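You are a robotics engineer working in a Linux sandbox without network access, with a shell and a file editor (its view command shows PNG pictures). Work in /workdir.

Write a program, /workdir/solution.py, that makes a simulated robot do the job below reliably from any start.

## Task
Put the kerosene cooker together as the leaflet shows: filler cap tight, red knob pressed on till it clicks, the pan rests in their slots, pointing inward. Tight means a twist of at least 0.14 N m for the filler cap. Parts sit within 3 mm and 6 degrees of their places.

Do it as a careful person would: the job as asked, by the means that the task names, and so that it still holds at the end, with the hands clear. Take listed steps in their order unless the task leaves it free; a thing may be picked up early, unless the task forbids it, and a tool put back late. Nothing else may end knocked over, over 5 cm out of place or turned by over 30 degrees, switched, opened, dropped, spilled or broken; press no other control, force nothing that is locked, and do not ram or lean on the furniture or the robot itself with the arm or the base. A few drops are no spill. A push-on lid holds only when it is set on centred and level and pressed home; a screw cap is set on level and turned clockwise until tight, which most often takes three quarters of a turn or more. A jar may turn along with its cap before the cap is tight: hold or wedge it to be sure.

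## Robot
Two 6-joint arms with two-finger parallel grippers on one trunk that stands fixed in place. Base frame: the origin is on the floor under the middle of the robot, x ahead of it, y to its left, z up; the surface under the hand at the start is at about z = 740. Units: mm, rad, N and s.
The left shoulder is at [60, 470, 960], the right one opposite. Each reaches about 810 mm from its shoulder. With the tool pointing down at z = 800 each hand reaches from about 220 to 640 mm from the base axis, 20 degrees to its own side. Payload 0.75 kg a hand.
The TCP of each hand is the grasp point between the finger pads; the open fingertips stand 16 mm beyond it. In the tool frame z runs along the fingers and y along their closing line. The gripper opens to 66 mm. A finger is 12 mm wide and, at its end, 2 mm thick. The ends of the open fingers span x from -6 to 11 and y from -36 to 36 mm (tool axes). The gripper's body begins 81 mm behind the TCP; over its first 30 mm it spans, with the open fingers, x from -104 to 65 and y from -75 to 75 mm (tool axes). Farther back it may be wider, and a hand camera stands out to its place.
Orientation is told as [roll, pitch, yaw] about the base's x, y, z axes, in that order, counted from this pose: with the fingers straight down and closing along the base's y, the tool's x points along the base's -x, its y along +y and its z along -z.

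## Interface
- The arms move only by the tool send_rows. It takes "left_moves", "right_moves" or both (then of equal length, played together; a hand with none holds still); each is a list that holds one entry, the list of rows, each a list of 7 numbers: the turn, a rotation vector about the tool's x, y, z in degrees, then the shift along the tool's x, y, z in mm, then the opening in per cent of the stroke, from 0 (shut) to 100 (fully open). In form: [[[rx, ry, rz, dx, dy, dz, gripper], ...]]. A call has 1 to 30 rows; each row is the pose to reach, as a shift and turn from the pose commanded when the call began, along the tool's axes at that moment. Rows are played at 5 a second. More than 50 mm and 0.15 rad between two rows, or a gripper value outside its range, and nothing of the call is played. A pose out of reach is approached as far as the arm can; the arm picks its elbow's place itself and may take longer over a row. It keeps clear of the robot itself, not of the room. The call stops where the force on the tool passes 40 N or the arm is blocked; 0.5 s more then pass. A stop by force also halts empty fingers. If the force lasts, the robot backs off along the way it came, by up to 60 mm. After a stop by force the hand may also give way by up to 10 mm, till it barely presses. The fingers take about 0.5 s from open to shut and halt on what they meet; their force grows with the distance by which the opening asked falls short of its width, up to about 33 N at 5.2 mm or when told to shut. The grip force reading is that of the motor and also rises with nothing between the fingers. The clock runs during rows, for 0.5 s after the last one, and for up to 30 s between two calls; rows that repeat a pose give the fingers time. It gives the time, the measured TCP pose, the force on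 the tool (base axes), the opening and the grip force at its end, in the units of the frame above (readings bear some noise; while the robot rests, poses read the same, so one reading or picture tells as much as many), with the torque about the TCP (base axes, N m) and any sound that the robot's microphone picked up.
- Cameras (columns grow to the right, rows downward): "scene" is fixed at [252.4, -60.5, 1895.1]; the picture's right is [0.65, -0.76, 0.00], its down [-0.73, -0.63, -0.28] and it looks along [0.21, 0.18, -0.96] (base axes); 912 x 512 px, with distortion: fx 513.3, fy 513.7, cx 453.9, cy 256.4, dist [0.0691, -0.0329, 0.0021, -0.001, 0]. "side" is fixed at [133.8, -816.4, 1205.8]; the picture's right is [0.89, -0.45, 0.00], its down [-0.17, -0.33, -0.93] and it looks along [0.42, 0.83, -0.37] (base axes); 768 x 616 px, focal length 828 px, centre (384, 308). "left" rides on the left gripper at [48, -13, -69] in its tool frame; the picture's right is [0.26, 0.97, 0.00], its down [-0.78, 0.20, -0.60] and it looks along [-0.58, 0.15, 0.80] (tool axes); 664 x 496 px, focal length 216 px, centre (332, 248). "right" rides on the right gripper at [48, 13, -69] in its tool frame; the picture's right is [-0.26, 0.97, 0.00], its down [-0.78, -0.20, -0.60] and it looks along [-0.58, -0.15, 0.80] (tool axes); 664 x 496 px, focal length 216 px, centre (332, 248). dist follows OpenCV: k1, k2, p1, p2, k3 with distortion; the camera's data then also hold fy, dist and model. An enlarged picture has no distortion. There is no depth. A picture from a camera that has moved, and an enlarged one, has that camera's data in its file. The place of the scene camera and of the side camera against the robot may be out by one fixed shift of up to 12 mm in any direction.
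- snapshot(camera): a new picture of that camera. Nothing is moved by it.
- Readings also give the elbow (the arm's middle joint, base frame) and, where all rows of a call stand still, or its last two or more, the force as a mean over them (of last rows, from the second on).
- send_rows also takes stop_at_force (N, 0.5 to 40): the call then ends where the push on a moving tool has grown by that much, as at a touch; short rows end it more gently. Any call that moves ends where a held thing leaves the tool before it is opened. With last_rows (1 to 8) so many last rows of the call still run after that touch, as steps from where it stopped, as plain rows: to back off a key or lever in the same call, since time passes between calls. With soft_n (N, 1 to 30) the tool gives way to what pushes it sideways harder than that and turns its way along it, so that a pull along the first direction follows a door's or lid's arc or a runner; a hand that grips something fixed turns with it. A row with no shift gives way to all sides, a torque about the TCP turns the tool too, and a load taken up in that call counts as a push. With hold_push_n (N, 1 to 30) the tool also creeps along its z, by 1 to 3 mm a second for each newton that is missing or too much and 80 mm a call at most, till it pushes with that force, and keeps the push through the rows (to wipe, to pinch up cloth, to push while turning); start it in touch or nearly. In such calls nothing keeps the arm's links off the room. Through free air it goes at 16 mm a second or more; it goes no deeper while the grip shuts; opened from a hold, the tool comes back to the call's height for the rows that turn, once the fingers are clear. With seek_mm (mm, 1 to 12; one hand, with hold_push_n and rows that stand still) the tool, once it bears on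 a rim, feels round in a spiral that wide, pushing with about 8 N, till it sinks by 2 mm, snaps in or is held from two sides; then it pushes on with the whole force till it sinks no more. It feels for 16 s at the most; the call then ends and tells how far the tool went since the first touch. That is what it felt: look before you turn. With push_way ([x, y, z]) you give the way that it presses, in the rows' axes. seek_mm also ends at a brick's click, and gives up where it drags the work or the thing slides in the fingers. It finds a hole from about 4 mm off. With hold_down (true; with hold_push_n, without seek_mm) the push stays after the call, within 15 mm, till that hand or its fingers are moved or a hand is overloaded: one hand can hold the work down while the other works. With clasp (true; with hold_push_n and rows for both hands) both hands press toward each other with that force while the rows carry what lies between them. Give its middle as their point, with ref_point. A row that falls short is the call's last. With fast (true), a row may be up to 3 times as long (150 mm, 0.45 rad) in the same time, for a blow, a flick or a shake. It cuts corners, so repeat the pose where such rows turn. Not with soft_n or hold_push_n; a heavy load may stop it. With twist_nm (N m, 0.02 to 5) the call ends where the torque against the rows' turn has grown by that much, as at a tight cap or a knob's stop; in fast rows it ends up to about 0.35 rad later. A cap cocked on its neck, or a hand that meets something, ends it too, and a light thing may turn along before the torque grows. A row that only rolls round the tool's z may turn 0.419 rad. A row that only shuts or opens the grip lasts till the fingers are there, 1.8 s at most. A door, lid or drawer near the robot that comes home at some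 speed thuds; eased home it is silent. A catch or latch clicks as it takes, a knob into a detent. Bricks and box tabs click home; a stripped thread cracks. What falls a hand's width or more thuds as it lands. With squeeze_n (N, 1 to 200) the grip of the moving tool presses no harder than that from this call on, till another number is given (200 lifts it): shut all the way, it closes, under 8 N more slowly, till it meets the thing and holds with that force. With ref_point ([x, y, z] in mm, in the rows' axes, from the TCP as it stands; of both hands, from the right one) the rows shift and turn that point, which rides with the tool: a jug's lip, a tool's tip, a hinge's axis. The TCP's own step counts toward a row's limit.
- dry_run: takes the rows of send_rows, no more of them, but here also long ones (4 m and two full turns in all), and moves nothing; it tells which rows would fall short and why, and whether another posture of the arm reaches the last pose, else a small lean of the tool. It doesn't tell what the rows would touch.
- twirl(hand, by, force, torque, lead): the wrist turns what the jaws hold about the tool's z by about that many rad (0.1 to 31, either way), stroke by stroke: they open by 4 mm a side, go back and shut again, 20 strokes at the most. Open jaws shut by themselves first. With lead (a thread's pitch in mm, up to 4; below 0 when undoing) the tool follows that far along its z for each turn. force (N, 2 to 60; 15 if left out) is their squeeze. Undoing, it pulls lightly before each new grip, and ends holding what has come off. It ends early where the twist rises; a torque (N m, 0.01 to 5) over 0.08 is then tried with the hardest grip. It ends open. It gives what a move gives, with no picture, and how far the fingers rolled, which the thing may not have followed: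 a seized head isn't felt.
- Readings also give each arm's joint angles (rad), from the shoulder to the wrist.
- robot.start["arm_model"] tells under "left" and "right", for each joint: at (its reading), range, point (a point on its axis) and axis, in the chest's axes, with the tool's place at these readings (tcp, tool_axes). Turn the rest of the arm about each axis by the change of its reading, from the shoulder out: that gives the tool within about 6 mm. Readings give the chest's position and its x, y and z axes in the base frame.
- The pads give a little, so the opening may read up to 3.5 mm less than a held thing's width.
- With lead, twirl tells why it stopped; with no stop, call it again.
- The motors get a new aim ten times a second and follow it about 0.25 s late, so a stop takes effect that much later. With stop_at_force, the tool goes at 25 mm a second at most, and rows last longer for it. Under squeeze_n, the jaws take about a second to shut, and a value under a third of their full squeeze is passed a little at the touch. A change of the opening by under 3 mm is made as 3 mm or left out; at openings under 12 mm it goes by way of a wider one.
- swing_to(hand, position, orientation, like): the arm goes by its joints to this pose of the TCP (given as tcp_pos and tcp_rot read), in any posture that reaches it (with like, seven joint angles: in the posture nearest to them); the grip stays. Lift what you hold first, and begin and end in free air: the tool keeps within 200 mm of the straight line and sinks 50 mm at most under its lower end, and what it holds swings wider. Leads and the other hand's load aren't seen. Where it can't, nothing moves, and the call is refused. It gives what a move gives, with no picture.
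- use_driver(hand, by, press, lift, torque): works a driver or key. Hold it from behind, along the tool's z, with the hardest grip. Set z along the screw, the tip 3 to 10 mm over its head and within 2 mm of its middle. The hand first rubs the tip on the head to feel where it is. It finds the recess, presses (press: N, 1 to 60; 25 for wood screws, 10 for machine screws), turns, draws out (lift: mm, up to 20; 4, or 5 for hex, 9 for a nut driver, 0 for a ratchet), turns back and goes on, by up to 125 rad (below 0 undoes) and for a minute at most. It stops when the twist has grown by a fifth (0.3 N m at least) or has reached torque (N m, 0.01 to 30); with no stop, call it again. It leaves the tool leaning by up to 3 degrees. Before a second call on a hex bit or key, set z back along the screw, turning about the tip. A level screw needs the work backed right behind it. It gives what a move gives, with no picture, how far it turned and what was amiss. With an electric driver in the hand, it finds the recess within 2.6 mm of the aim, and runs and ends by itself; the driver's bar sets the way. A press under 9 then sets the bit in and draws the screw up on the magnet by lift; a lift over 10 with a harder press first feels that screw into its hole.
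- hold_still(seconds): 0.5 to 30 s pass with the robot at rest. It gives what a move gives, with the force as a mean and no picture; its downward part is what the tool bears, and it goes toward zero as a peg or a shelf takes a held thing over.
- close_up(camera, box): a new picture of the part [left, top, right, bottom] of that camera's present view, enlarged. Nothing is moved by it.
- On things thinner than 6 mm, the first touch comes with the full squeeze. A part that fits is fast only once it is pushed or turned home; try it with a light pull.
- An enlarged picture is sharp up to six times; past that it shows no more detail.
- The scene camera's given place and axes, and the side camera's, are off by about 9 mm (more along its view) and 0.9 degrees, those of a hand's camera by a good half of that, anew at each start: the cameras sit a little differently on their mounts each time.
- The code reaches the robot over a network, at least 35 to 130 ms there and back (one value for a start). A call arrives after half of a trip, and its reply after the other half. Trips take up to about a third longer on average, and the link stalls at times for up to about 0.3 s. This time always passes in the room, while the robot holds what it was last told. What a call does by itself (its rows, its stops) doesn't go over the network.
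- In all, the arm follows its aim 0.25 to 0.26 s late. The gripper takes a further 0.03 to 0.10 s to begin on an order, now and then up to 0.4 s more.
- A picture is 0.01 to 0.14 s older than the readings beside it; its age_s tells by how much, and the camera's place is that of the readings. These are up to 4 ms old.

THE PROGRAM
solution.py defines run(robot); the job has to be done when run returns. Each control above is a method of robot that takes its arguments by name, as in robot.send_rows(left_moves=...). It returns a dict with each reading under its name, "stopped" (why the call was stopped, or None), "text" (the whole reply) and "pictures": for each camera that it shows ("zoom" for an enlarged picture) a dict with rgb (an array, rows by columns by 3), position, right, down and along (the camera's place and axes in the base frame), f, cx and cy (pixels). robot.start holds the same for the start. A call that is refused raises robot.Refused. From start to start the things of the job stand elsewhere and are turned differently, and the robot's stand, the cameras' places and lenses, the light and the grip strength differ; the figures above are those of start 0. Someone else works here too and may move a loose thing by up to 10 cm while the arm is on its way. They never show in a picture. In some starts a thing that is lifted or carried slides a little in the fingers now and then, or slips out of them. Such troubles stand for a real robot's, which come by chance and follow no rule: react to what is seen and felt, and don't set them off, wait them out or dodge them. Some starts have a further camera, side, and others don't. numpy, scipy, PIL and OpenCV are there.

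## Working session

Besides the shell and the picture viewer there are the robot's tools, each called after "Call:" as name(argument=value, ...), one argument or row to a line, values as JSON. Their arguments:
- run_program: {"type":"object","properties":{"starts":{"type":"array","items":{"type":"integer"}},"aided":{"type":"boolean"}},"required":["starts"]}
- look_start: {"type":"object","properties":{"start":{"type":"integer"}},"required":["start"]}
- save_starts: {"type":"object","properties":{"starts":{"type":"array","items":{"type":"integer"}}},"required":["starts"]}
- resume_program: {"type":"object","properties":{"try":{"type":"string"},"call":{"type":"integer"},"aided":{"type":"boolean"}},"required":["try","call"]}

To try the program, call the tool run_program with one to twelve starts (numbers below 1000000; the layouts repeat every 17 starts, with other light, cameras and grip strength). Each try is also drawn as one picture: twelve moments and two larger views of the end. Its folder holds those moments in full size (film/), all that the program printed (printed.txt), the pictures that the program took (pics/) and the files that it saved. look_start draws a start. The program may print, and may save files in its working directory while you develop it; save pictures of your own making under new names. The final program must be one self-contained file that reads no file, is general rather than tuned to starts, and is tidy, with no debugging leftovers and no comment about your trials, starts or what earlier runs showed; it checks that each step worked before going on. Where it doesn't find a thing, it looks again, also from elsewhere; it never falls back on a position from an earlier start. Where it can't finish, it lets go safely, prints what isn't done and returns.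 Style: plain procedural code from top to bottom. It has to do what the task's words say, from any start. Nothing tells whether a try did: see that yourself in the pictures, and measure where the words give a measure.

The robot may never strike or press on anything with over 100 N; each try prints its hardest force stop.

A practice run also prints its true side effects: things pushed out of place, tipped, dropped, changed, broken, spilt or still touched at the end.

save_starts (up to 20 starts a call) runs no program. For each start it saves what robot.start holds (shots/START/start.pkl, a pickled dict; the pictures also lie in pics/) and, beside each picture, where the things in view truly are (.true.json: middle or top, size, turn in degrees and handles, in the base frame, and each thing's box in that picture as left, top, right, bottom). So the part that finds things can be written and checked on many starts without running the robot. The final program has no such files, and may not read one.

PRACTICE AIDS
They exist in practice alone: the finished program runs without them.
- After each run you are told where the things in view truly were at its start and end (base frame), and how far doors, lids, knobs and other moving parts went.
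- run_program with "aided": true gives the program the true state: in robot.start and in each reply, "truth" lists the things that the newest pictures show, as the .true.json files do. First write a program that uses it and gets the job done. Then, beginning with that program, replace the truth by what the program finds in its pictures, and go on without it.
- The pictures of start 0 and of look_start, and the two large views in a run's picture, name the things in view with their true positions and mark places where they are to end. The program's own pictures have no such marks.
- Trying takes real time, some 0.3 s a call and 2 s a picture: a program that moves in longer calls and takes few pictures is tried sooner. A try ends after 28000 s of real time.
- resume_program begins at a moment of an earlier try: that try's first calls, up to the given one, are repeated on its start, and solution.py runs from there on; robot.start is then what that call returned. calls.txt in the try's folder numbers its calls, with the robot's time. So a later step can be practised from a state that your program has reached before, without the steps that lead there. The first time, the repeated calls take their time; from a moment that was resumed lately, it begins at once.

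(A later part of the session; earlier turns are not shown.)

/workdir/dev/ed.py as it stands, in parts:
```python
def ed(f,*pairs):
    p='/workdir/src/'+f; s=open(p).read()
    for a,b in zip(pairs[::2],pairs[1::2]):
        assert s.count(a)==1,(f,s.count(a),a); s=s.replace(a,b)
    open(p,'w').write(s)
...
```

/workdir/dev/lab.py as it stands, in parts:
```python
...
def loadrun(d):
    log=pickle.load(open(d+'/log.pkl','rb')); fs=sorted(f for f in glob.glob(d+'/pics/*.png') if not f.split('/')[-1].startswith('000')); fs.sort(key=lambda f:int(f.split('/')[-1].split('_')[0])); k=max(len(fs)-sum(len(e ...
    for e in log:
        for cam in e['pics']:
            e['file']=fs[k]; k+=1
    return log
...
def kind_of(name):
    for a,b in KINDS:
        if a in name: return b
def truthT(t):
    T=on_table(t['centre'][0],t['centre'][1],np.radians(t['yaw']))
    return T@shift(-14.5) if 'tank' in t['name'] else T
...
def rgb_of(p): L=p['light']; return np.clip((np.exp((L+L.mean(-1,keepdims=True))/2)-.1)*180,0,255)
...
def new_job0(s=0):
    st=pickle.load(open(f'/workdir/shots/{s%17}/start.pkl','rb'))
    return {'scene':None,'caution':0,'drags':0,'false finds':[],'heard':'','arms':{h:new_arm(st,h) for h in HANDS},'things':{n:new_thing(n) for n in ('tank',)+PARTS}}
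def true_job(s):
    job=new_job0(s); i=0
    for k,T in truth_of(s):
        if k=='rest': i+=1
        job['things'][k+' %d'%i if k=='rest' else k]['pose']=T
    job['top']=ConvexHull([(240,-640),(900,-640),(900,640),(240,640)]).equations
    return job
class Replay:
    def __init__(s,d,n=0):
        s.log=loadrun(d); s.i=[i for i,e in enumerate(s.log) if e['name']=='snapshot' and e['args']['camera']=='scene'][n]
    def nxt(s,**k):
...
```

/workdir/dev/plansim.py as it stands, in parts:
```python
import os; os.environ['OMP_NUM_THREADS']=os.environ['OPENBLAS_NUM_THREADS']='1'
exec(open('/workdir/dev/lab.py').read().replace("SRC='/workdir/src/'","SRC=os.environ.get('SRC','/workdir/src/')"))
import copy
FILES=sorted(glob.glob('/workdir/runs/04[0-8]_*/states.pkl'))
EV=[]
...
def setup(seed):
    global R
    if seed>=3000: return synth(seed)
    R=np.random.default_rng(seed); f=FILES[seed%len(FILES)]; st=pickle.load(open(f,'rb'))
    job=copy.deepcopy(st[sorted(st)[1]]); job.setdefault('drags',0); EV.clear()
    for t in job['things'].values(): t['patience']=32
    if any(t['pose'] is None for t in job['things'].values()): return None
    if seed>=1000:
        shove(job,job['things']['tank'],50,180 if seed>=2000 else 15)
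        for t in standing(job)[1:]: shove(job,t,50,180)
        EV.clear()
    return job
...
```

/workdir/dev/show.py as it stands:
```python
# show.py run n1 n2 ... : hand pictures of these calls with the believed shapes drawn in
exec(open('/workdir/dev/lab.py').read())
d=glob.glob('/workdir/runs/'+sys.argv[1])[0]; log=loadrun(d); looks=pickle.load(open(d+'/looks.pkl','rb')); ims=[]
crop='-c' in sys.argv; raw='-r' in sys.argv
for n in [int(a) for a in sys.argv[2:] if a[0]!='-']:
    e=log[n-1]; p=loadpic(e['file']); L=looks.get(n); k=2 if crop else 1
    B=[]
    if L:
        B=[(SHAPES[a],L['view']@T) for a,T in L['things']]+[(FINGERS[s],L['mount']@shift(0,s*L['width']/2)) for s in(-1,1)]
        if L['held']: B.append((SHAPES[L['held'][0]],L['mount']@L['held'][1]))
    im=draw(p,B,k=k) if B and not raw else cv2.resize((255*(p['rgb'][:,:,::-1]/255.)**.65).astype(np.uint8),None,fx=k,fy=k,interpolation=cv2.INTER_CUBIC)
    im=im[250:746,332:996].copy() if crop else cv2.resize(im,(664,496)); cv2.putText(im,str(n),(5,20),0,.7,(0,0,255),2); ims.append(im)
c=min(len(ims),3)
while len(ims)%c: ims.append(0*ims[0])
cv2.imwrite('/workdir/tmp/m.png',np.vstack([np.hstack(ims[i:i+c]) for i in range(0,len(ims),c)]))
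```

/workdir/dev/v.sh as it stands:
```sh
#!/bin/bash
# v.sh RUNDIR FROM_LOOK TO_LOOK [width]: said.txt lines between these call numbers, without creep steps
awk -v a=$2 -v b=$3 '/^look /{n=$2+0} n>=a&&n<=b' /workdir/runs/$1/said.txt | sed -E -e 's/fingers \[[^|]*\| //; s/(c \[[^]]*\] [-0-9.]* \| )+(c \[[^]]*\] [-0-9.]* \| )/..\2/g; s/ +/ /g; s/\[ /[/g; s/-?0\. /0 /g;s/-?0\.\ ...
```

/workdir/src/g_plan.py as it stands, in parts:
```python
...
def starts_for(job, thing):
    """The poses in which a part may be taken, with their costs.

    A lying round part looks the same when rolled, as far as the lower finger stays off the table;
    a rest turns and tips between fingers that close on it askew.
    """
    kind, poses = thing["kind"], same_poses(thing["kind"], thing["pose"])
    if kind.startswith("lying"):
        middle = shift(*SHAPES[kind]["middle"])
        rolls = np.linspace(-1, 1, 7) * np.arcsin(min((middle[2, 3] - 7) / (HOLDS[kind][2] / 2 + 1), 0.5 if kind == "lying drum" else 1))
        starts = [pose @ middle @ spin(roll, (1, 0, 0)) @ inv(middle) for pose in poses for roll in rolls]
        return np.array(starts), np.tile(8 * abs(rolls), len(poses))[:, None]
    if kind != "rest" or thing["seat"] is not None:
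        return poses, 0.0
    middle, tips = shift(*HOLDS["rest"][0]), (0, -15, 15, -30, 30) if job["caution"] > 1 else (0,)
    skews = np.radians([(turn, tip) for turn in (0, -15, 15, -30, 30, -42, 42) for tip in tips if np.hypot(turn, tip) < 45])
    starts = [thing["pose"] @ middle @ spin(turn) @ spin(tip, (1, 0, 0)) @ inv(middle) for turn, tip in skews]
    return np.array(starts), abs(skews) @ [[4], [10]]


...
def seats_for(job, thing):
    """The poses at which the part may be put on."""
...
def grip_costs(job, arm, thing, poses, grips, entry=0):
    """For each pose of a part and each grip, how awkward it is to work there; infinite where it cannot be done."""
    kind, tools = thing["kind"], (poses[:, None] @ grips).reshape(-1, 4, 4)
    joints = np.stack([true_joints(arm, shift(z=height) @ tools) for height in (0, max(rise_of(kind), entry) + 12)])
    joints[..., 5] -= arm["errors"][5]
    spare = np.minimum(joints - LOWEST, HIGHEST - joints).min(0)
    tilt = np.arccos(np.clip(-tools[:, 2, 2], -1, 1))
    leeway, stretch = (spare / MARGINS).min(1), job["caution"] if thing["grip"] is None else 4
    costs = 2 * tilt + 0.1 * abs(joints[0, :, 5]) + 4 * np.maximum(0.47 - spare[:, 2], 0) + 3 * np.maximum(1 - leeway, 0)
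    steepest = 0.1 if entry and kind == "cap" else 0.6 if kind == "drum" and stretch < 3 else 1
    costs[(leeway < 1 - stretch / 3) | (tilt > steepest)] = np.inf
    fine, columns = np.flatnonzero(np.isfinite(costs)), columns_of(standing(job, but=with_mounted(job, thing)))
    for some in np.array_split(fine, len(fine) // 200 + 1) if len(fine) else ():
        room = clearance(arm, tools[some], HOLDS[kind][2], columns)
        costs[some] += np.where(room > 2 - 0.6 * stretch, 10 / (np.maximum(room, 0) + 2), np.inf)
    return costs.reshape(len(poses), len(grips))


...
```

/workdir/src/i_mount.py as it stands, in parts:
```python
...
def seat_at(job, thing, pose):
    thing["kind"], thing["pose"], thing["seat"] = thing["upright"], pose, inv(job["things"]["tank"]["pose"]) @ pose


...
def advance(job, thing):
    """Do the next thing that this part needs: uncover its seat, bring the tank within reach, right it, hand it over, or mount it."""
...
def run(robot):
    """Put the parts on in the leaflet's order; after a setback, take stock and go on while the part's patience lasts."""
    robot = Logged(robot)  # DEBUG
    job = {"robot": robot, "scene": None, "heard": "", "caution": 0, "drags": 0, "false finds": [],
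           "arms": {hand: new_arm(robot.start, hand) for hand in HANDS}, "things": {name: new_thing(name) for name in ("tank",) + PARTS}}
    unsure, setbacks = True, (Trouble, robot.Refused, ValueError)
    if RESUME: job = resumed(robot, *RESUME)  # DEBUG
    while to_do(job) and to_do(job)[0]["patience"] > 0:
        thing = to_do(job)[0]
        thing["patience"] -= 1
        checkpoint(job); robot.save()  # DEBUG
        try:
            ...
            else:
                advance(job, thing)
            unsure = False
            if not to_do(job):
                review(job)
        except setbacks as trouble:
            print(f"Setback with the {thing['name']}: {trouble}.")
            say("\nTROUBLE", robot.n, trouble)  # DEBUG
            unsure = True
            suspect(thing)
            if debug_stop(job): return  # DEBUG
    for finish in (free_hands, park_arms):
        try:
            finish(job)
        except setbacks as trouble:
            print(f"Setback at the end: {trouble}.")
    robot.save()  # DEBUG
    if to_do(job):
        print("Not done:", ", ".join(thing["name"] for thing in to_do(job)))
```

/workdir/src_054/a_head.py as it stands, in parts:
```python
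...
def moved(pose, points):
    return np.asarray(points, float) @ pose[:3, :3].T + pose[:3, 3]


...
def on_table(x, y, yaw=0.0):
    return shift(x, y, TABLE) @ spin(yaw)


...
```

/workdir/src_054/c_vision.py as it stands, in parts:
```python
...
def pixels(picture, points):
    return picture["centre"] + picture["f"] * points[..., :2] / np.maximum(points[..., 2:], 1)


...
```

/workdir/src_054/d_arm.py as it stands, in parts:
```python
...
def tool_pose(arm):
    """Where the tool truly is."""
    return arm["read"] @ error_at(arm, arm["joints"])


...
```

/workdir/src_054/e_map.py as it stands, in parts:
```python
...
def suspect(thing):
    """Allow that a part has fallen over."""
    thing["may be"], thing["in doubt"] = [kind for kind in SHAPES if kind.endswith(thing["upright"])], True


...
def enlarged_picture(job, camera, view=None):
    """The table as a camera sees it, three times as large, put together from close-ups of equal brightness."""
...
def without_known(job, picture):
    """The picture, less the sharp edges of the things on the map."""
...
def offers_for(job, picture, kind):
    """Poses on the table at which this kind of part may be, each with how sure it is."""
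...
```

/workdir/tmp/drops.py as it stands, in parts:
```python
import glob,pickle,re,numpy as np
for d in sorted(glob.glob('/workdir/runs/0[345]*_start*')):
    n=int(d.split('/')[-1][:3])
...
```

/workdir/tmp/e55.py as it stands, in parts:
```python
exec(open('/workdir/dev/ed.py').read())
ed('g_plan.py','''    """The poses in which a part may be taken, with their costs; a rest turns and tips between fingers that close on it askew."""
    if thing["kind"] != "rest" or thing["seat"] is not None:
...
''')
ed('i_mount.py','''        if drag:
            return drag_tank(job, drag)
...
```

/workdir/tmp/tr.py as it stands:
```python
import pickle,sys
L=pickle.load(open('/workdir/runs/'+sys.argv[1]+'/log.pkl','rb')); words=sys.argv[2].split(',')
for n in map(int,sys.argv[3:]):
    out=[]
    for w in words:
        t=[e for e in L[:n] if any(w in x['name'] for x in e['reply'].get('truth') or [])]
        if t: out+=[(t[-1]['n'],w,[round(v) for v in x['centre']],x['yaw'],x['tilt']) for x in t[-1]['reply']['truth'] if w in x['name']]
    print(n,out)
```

```bash
cd /workdir && dev/v.sh 055_start183 30 52 220; python3 tmp/tr.py 055_start183 wide 40 44 47 49 56; dev/v.sh 055_start186 135 150 220;  dev/v.sh 055_start189 30 45 220; grep -o "^look [0-9]*" runs/055_start183/said.txt | tr '\n' ' ' | cut -c1-200
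```

```text
look 30 | tank 11 0.68 640 [-0.6 0 0.1 2. 0.8 -0.1] | 
CHECKPOINT 32 | 
LAY -5.589412239048507 [657.2 -300.3 769. ] | 
look 35 | tank 10 0.59 2692 [-0.3 0.9 -0.1 2.1 2.9 4.8] | wide sleeve 1 0.71 576 [0 0 0 -0.1 -0.9 0.7] | 
look 39 | tank 10 0.58 2759 [0 0.2 0.1 -1.4 0.7 0.6] | wide sleeve 1 0.59 832 [0 0.1 0 0.5 -0.4 -1.3] | miss [1.3 -0.9 2.4] 0.3 | 
look 42 | tank 10 0.47 994 [0.1 0 -0.1 0.6 -0.8 -1. ] | wide sleeve 1 0.55 599 [0 0 0 -0.3 0.8 0.5] | miss [0.9 -1.3 0 ] 0.3 | 
look 46 | tank 10 0.54 927 [0 -0.1 -0.1 0.1 -0.4 -0.3] | wide sleeve 1 0.59 602 [-0.1 0 0.1 0 0.3 0.3] | miss [0.2 -1.5 -0.2] 0.4 | width 56.1 | 
look 49 | grip 0.06 0.14 [-0.1 1.3 0.1 3.7 0 4.8] | free 0.27 0.33 [-0.3 0.7 0.8 4.2 0.3 3.2] | 
TROUBLE 49 the wide sleeve is not seen in the fingers | 
CHECKPOINT 49 | 
==== move wide sleeve wide sleeve right [480 -90] 2.8 lean 0 tilt 48 | STOP 50 stopped in row 1 (right hand): the held thing left the tool; the commanded pose is now the measured one | 
TROUBLE 50 the right arm stopped: stopped in row 1 (right hand): the held thing left the tool; the commanded pose is now the measured one | 
CHECKPOINT 50 | 
tank 0.68 | wide sleeve 0.47 [449. -49.] | 
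CHECKPOINT 62 | 
drag total 1.9 0 | 
40 [(40, 'wide', [451, -77, 775], 102.0, 0)]
44 [(44, 'wide', [451, -77, 775], 102.0, 0)]
47 [(47, 'wide', [450, -78, 775], 102.0, 0)]
49 [(49, 'wide', [436, -73, 775], 100.0, 0)]
56 [(56, 'wide', [437, -74, 775], 99.0, 0)]
look 136 | tank 10 0.61 1092 [0.1 -0.2 0 0.3 0.5 -0.3] | narrow sleeve 1 0.59 520 [0.1 -0.2 0.2 0.2 -0.5 1.3] | miss [-2.1 0.1 -0.9] 0.8 | 
look 138 | tank 10 0.77 926 [0 -0.1 0 0 0.5 -0.3] | narrow sleeve 1 0.42 583 [0.8 -0.9 1. -1.4 -0.2 3.5] | miss [-3.5 2.1 -1.9] 2.3 | 
look 140 | tank 10 0.74 1014 [-0.1 -0.1 -0.1 0.2 0.4 -0.2] | narrow sleeve 1 0.45 585 [-0.3 -0.1 -0.3 -0.4 0.1 1.4] | miss [-1.8 1.3 -2. ] 0.7 | 
look 147 | tank 10 0.72 995 [-0.1 0.1 0.1 0.3 -0.2 0.1] | narrow sleeve 1 0.46 576 [-0.7 0.4 -0.9 -0.6 -1.4 2.8] | miss [-2. 3.1 -4.4] 1.4 | 
TROUBLE 149 the right hand meets something on its way down | 
CHECKPOINT 149 | 
tank 0.69 | 
CHECKPOINT 161 | 
drag total -0.8 0 | 
look 32 | tank 10 0.73 400 [0.3 0 -0.6 -0.5 0.1 -0.2] | cap 1 0.82 318 [0 0 0 0.3 0.7 1.2] | miss [-0.8 -1.4 -1. ] 1.0 | 
look 35 | tank 10 0.55 253 [-0.1 -0.1 0.1 0 0.4 -0.1] | cap 1 0.59 275 [-0.1 0.1 0 0 -0.3 -0.8] | miss [-0.1 -1.4 -0.2] 0.5 | width 32.9 | 
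look 38 | grip 0.60 0.59 [-0.2 0.2 0.3 -0.4 -0.3 0.4] | free 0.89 0.90 [-0.2 0.4 0.4 -0.2 -0.1 0 ] | tank 10 0.80 282 [0.2 0 -0.2 -0.2 -0.5 0 ] | 
look 41 | grip 0.08 0.08 [0 0 0 0 0 0] | free 0.28 0.34 [0.2 -3.1 -0.3 12. 0.1 -10.3] | 
TROUBLE 41 the cap is not seen in the fingers | 
CHECKPOINT 41 | 
==== move cap cap right [400 54.] 2.7 lean 0 tilt 48 | 
look 44 | tank 10 0.56 2929 [-0.4 -0.2 -1.1 -4.4 -2.8 5.8] | 
look 16 look 19 look 22 look 27 look 30 look 35 look 39 look 42 look 46 look 49 look 66 look 69 look 76 look 79 look 81 look 87 look 90 look 93 look 95 look 97 look 100 look 102 look 105 look 107 look
```

```bash
cd /workdir && python3 dev/show.py 055_start183 42 46 49 && cp tmp/m.png tmp/a.png && python3 dev/show.py 055_start189 35 38 41 && cp tmp/m.png tmp/b.png && python3 dev/show.py 055_start186 138 140 147 && python3 -c "
import cv2,numpy as np
cv2.imwrite('tmp/m.png',np.vstack([cv2.imread('tmp/'+n+'.png')[:496] for n in 'abm']))"; python3 tmp/tr.py 055_start189 cap 35 38 39 40 41 44;python3 tmp/tr.py 055_start186 narrow 133 138 140 147 160
```

```text
35 [(35, 'cap', [360, -277, 749], 148.0, 0)]
38 [(38, 'cap', [362, -276, 774], 148.0, 1)]
39 [(39, 'cap', [360, -277, 876], 146.0, 2)]
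40 [(40, 'cap', [422, 47, 813], -86.0, 91)]
41 [(41, 'cap', [422, 47, 813], -86.0, 91)]
44 [(44, 'cap', [406, 48, 808], 26.0, 1)]
133 [(133, 'narrow', [417, -529, 760], -148.0, 90)]
138 [(138, 'narrow', [417, -529, 760], -148.0, 90)]
140 [(140, 'narrow', [417, -529, 760], -148.0, 90)]
147 [(147, 'narrow', [417, -529, 760], -148.0, 90)]
160 [(160, 'narrow', [417, -529, 760], -148.0, 90)]
```

View /workdir/tmp/m.png

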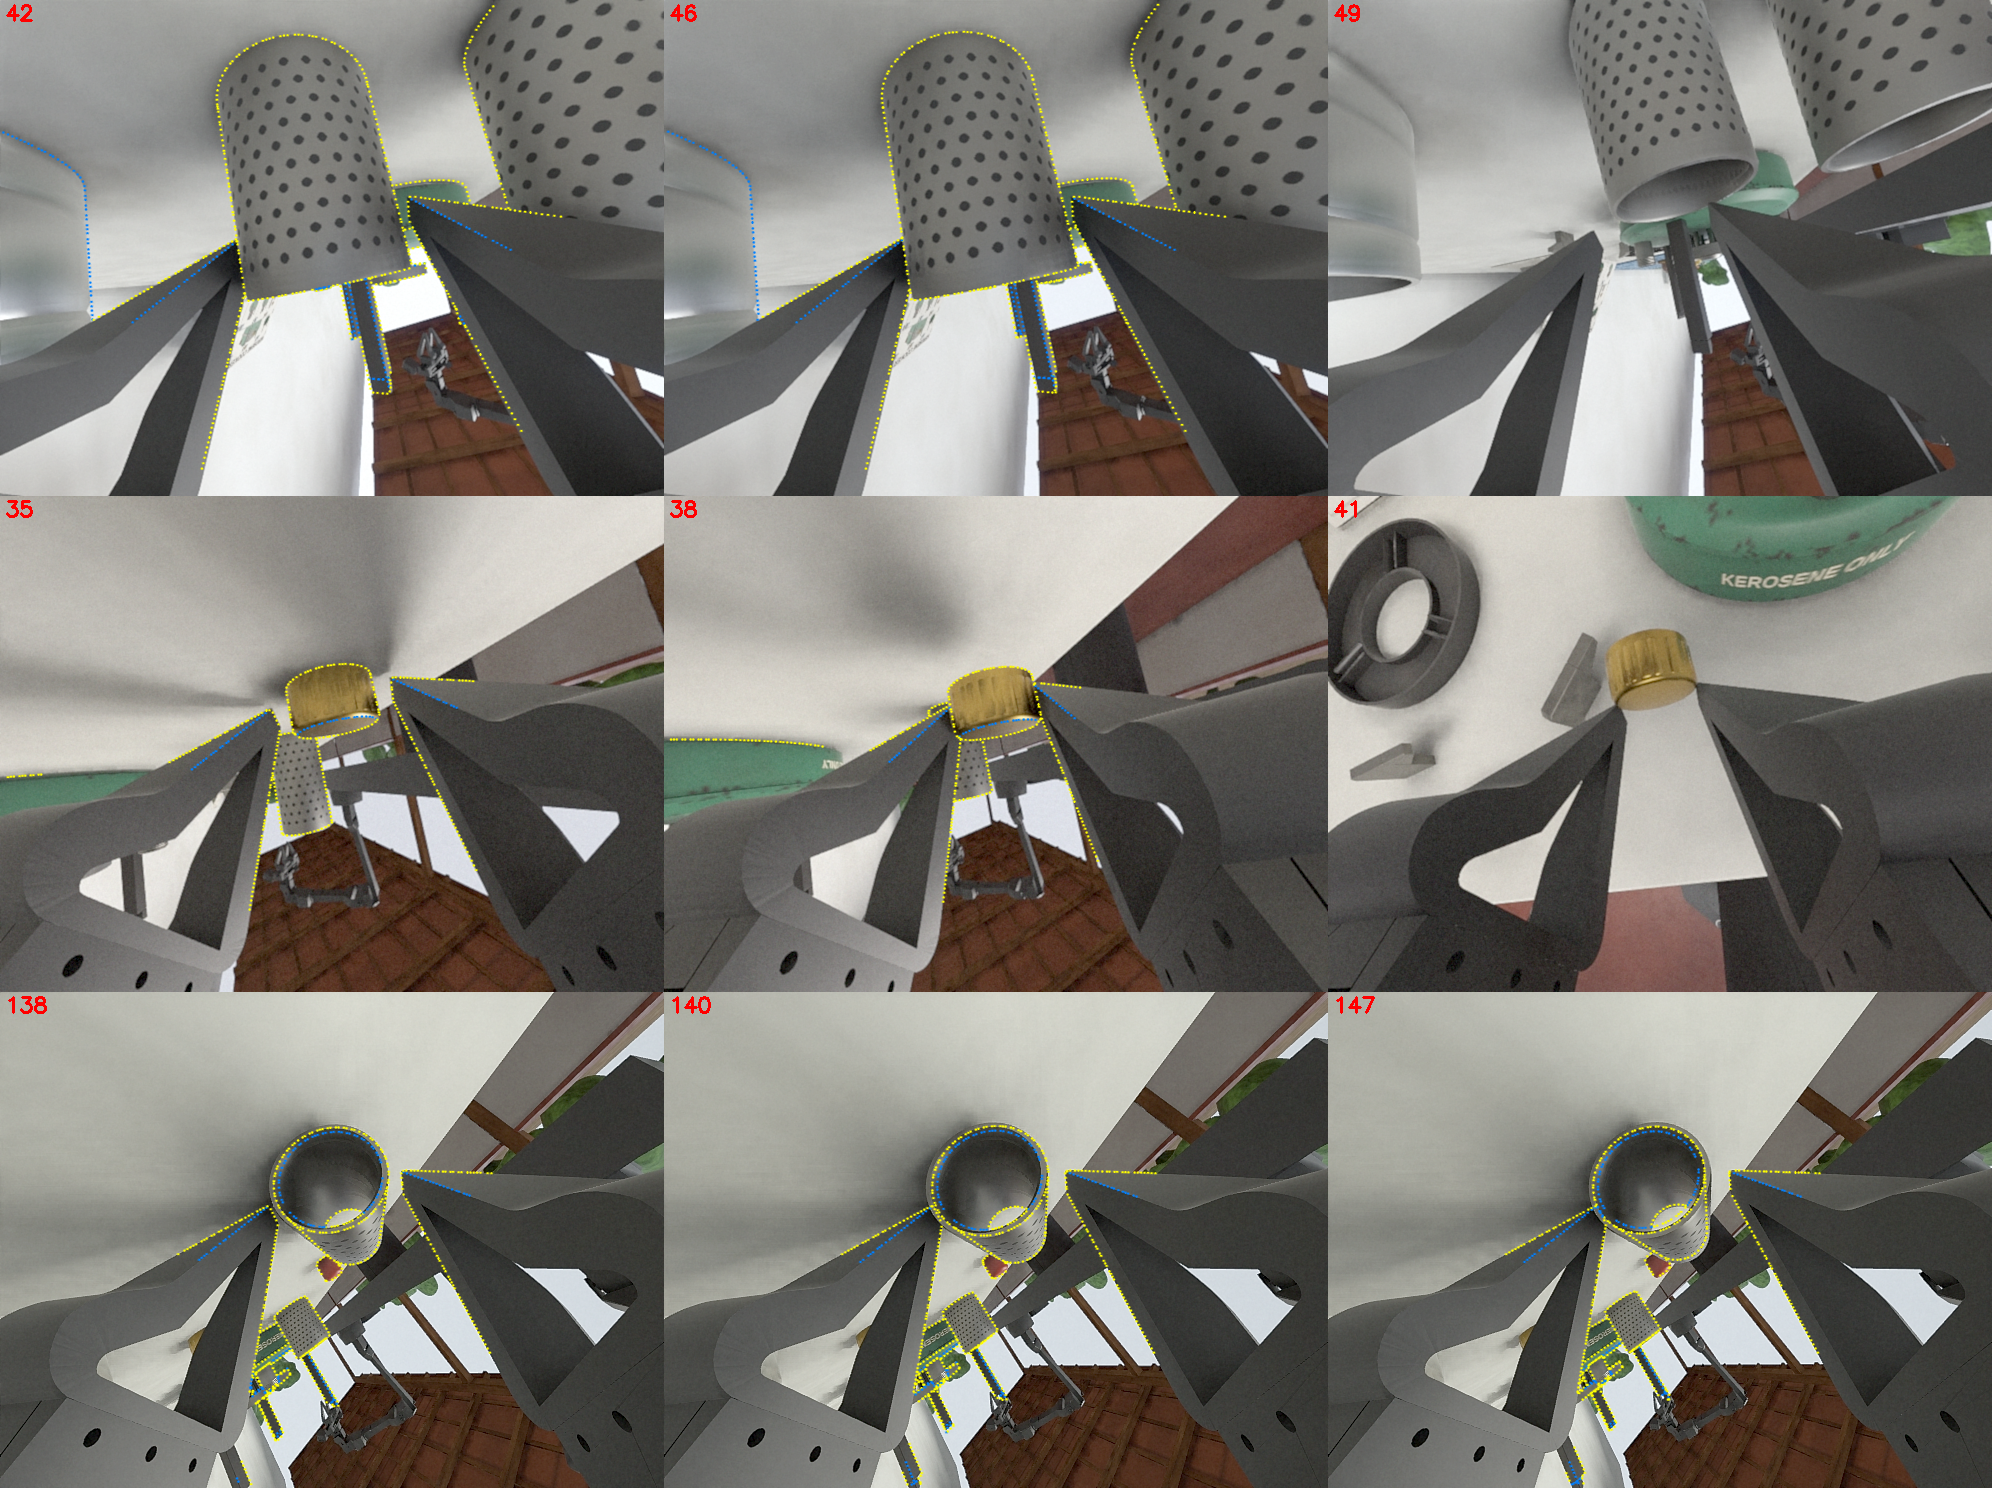

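```bash
cd /workdir && cat > tmp/e56.py <<'E'
exec(open('/workdir/dev/ed.py').read())
ed('g_plan.py','(middle[2, 3] - 7)','(middle[2, 3] - 9)',
'''    """For each pose of a part and each grip, how awkward it is to work there; infinite where it cannot be done."""
''','''    """For each pose of a part and each grip, how awkward it is to work there; infinite where it cannot be done.

    A pose of the hand counts as the more awkward, the more often a setback has come again near it.
    """
''',
'''    steepest = ''','''    repeats = sum(np.exp(-(((tools - pose)[:, :3] * (2, 2, 2, 0.01)) ** 2).sum((1, 2))) for pose in job["mishaps"])
    costs += 3 * np.maximum(repeats - 1, 0)
    steepest = ''')
ed('i_mount.py','''"drags": 0, "false finds": [],''','''"drags": 0, "false finds": [], "mishaps": [],''',
'''            unsure = True
            suspect(thing)
''','''            unsure = True
            job["mishaps"] += [tool_pose(arm) for arm in job["arms"].values()]
            suspect(thing)
''')
E
python3 tmp/e56.py; sed -i "s/'false finds':\[\],/'false finds':[],'mishaps':[],/" dev/lab.py; sed -i "s/job.setdefault('drags',0);/job.setdefault('drags',0); job.setdefault('mishaps',[]);/" dev/plansim.py dev/logger.py
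cat > tmp/c236.py <<'E'
import sys; sys.argv=['x']
exec(open('/workdir/dev/plansim.py').read().split("if __name__")[0])
R=np.random.default_rng(0)
for dx in (0,-10,10):
  for yaw in (110,90,130):
    job=true_job(236); T=job['things']; EV.clear()
    for n in ('cap','knob','narrow sleeve','spreader'): seat_at(job,T[n],seats_for(job,T[n])[0]); T[n]['done']=True
    t=T['wide sleeve']; t['kind']='lying wide sleeve'; t['pose']=on_table(619+dx,-15,np.radians(yaw))
    for i in range(12):
        try: advance(job,t)
        except Trouble as e: EV.append('!')
        if t['done'] or EV[-2:]==['!']*2: break
    print(dx,yaw,t['done'],job['caution'],EV,flush=True)
E
python3 tmp/c236.py
```

```text
0 110 True 0 ['drag', 'mv-wide', 'WIDEr']
0 90 True 0 ['drag', 'mv-wide', 'WIDEr']
0 130 True 0 ['far', 'drag', 'mv-wide', 'WIDEr']
-10 110 True 0 ['drag', 'mv-wide', 'WIDEr']
-10 90 True 0 ['mv-wide', 'WIDEr']
-10 130 True 0 ['far', 'drag', 'mv-wide', 'WIDEr']
10 110 True 0 ['far', 'drag', 'mv-wide', 'drag', 'mv-wide', 'WIDEr']
10 90 True 0 ['drag', 'mv-wide', 'WIDEr']
10 130 True 0 ['far', 'drag', 'mv-wide', 'WIDEr']
```

```bash
cd /workdir && dev/v.sh 055_start190 66 90 200 | cut -c1-200; dev/v.sh 055_start190 158 190 200; python3 tmp/tr.py 055_start190 narrow 69 72 74 80 84 120 160 164 170 186; python3 dev/show.py 055_start190 161 164 $(grep -o "^look [0-9]*" runs/055_start190/said.txt | awk '$2>170{print $2}' | head -2 | tr '\n' ' ')
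```

```text
look 86 | tank 10 0.65 1753 [0 0.1 0.1 0.2 -1. 0.2] | 
look 158 | cap 10 0.79 938 [-0.1 0 0 0.2 0.1 0.8] | tank 1 0.72 2335 [-0.1 0.2 -0.1 -0.5 0.4 -1.2] | 
CHECKPOINT 158 | 
drag total 0.1 0 | 
look 161 | tank 10 0.70 3696 [0.5 0.3 0 -1. -0.7 0.5] | 
look 164 | tank 10 0.77 3770 [-0.2 0.1 0.1 -0.7 0 -0.3] | 
INSPECT narrow sleeve lying narrow sleeve 0.08 [0 0 -0.6 2.7 -1.9 0 ] lean 0 [('lying narrow sleeve', 11, -99), ('lying narrow sleeve', 12, -103), ('lying narrow sleeve', 6, -104), ('lying narrow slee
TROUBLE 164 the narrow sleeve is not where it seemed to be | 
CHECKPOINT 164 | 
tank 0.66 | 
look 178 | tank 10 0.66 2171 [0.1 0.1 0.1 -1.5 0.2 -0.4] | 
look 189 | tank 10 0.78 1799 [0 0 -0.1 -0.6 -0.5 -0.4] | 
69 [(69, 'narrow', [595, -518, 760], 0.0, 90)]
72 [(72, 'narrow', [593, -518, 760], 0.0, 90)]
74 [(74, 'narrow', [593, -518, 760], 0.0, 90)]
80 [(80, 'narrow', [593, -518, 760], 0.0, 90)]
84 [(84, 'narrow', [593, -518, 760], 0.0, 90)]
120 [(120, 'narrow', [593, -518, 760], 0.0, 90)]
160 [(160, 'narrow', [593, -518, 760], 0.0, 90)]
164 [(164, 'narrow', [593, -518, 760], 0.0, 90)]
170 [(170, 'narrow', [593, -518, 760], 0.0, 90)]
186 [(186, 'narrow', [593, -518, 760], 0.0, 90)]
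```

View /workdir/tmp/m.png

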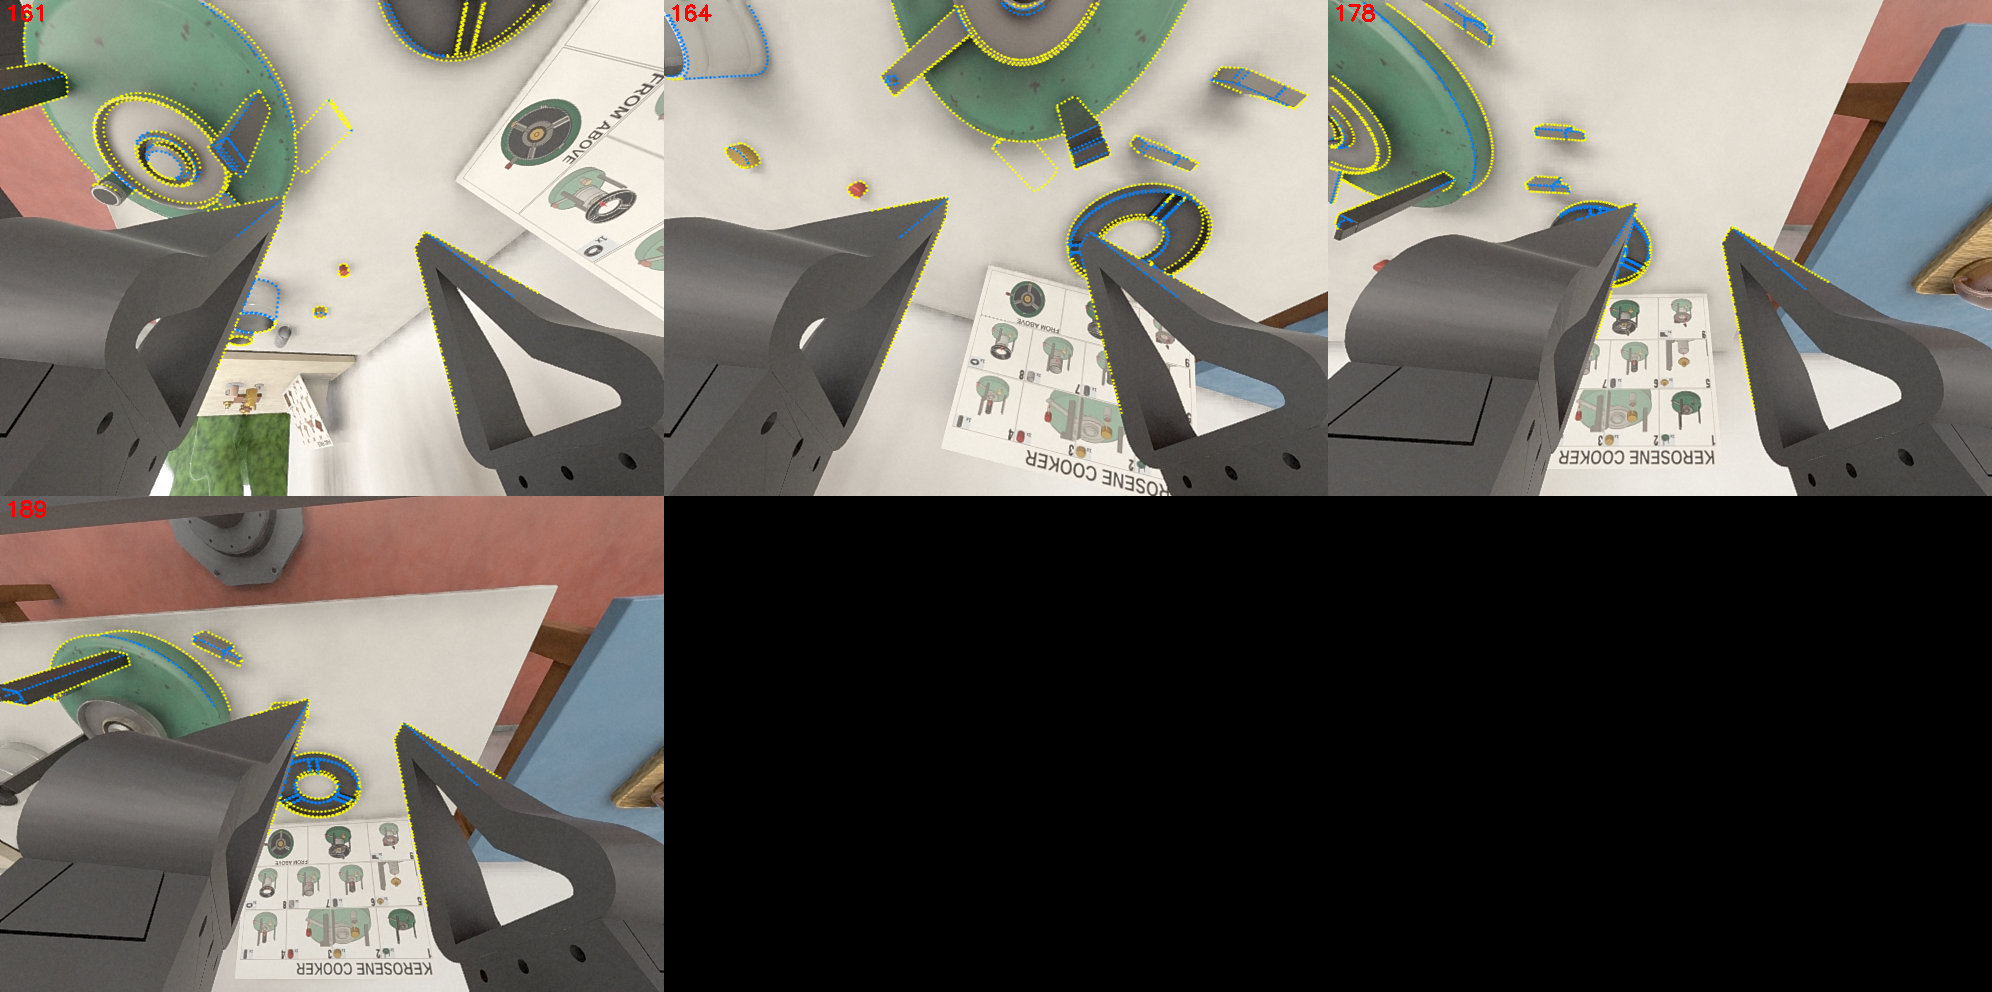

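```bash
cd /workdir && cat > tmp/lys.py <<'E'
exec(open('/workdir/dev/lab.py').read())
import copy
cases=[]
for d in sorted(glob.glob('/workdir/runs/0[345]*_start*')):
    try: L=pickle.load(open(d+'/log.pkl','rb')); st=pickle.load(open(d+'/states.pkl','rb'))
    except Exception: continue
    if d.split('/')[-1][:3] in ('033','034','035'): continue
    sc=[e for e in L if e['name']=='snapshot' and e['args']['camera']=='scene']
    for n,e in enumerate(sc):
        ly=[x for x in e['reply'].get('truth') or [] if 'sleeve' in x['name'] and 80<x['tilt']<100 and x['centre'][2]<775]
        if ly: cases.append((d,n,e['n'],ly[0],e['reply']['truth'])); break
pickle.dump(cases,open('/workdir/tmp/lys.pkl','wb')); ims=[]
for d,n,call,x,truth in cases:
    st=pickle.load(open(d+'/states.pkl','rb')); k=max(k for k in st if k<call); job=copy.deepcopy(st[k]); job['robot']=Replay(d,n); job.setdefault('false finds',[])
    pic=enlarged_picture(job,'scene',job['scene']); name=kind_of(x['name']); t=job['things'][name]; t['pose']=t['grip']=t['seat']=None
    tk=[y for y in truth if 'tank' in y['name']][0]; off=job['things']['tank']['pose'][:2,3]-truthT(tk)[:2,3]; p=np.array(x['centre'][:2])+off
    o=offers_for(job,without_known(job,pic),'lying '+name)
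    print(d[-12:],name,p.round(),[(round(s,2),int(norm(q[:2,3]-p))) for s,q,_ in o],flush=True)
    u=pixels(pic,moved(pic['view'],(*p,760))).astype(int); im=rgb_of(pic)[:,:,::-1].astype(np.uint8); im=cv2.copyMakeBorder(im,110,110,110,110,0)[u[1]:u[1]+220,u[0]:u[0]+220]
    im=cv2.resize(im,None,fx=1.3,fy=1.3); cv2.putText(im,d[-12:],(3,14),0,.5,(0,0,255)); ims.append(im)
while len(ims)%6: ims.append(ims[0]*0)
cv2.imwrite('/workdir/tmp/m.png',np.vstack([np.hstack(ims[i:i+6]) for i in range(0,len(ims),6)]))
E
python3 tmp/lys.py
```

```text
Traceback (most recent call last):
  File "/workdir/tmp/lys.py", line 14, in <module>
    st=pickle.load(open(d+'/states.pkl','rb')); k=max(k for k in st if k<call); job=copy.deepcopy(st[k]); job['robot']=Replay(d,n); job.setdefault('false finds',[])
                                                  ~~~^^^^^^^^^^^^^^^^^^^^^^^^^
ValueError: max() iterable argument is empty
```

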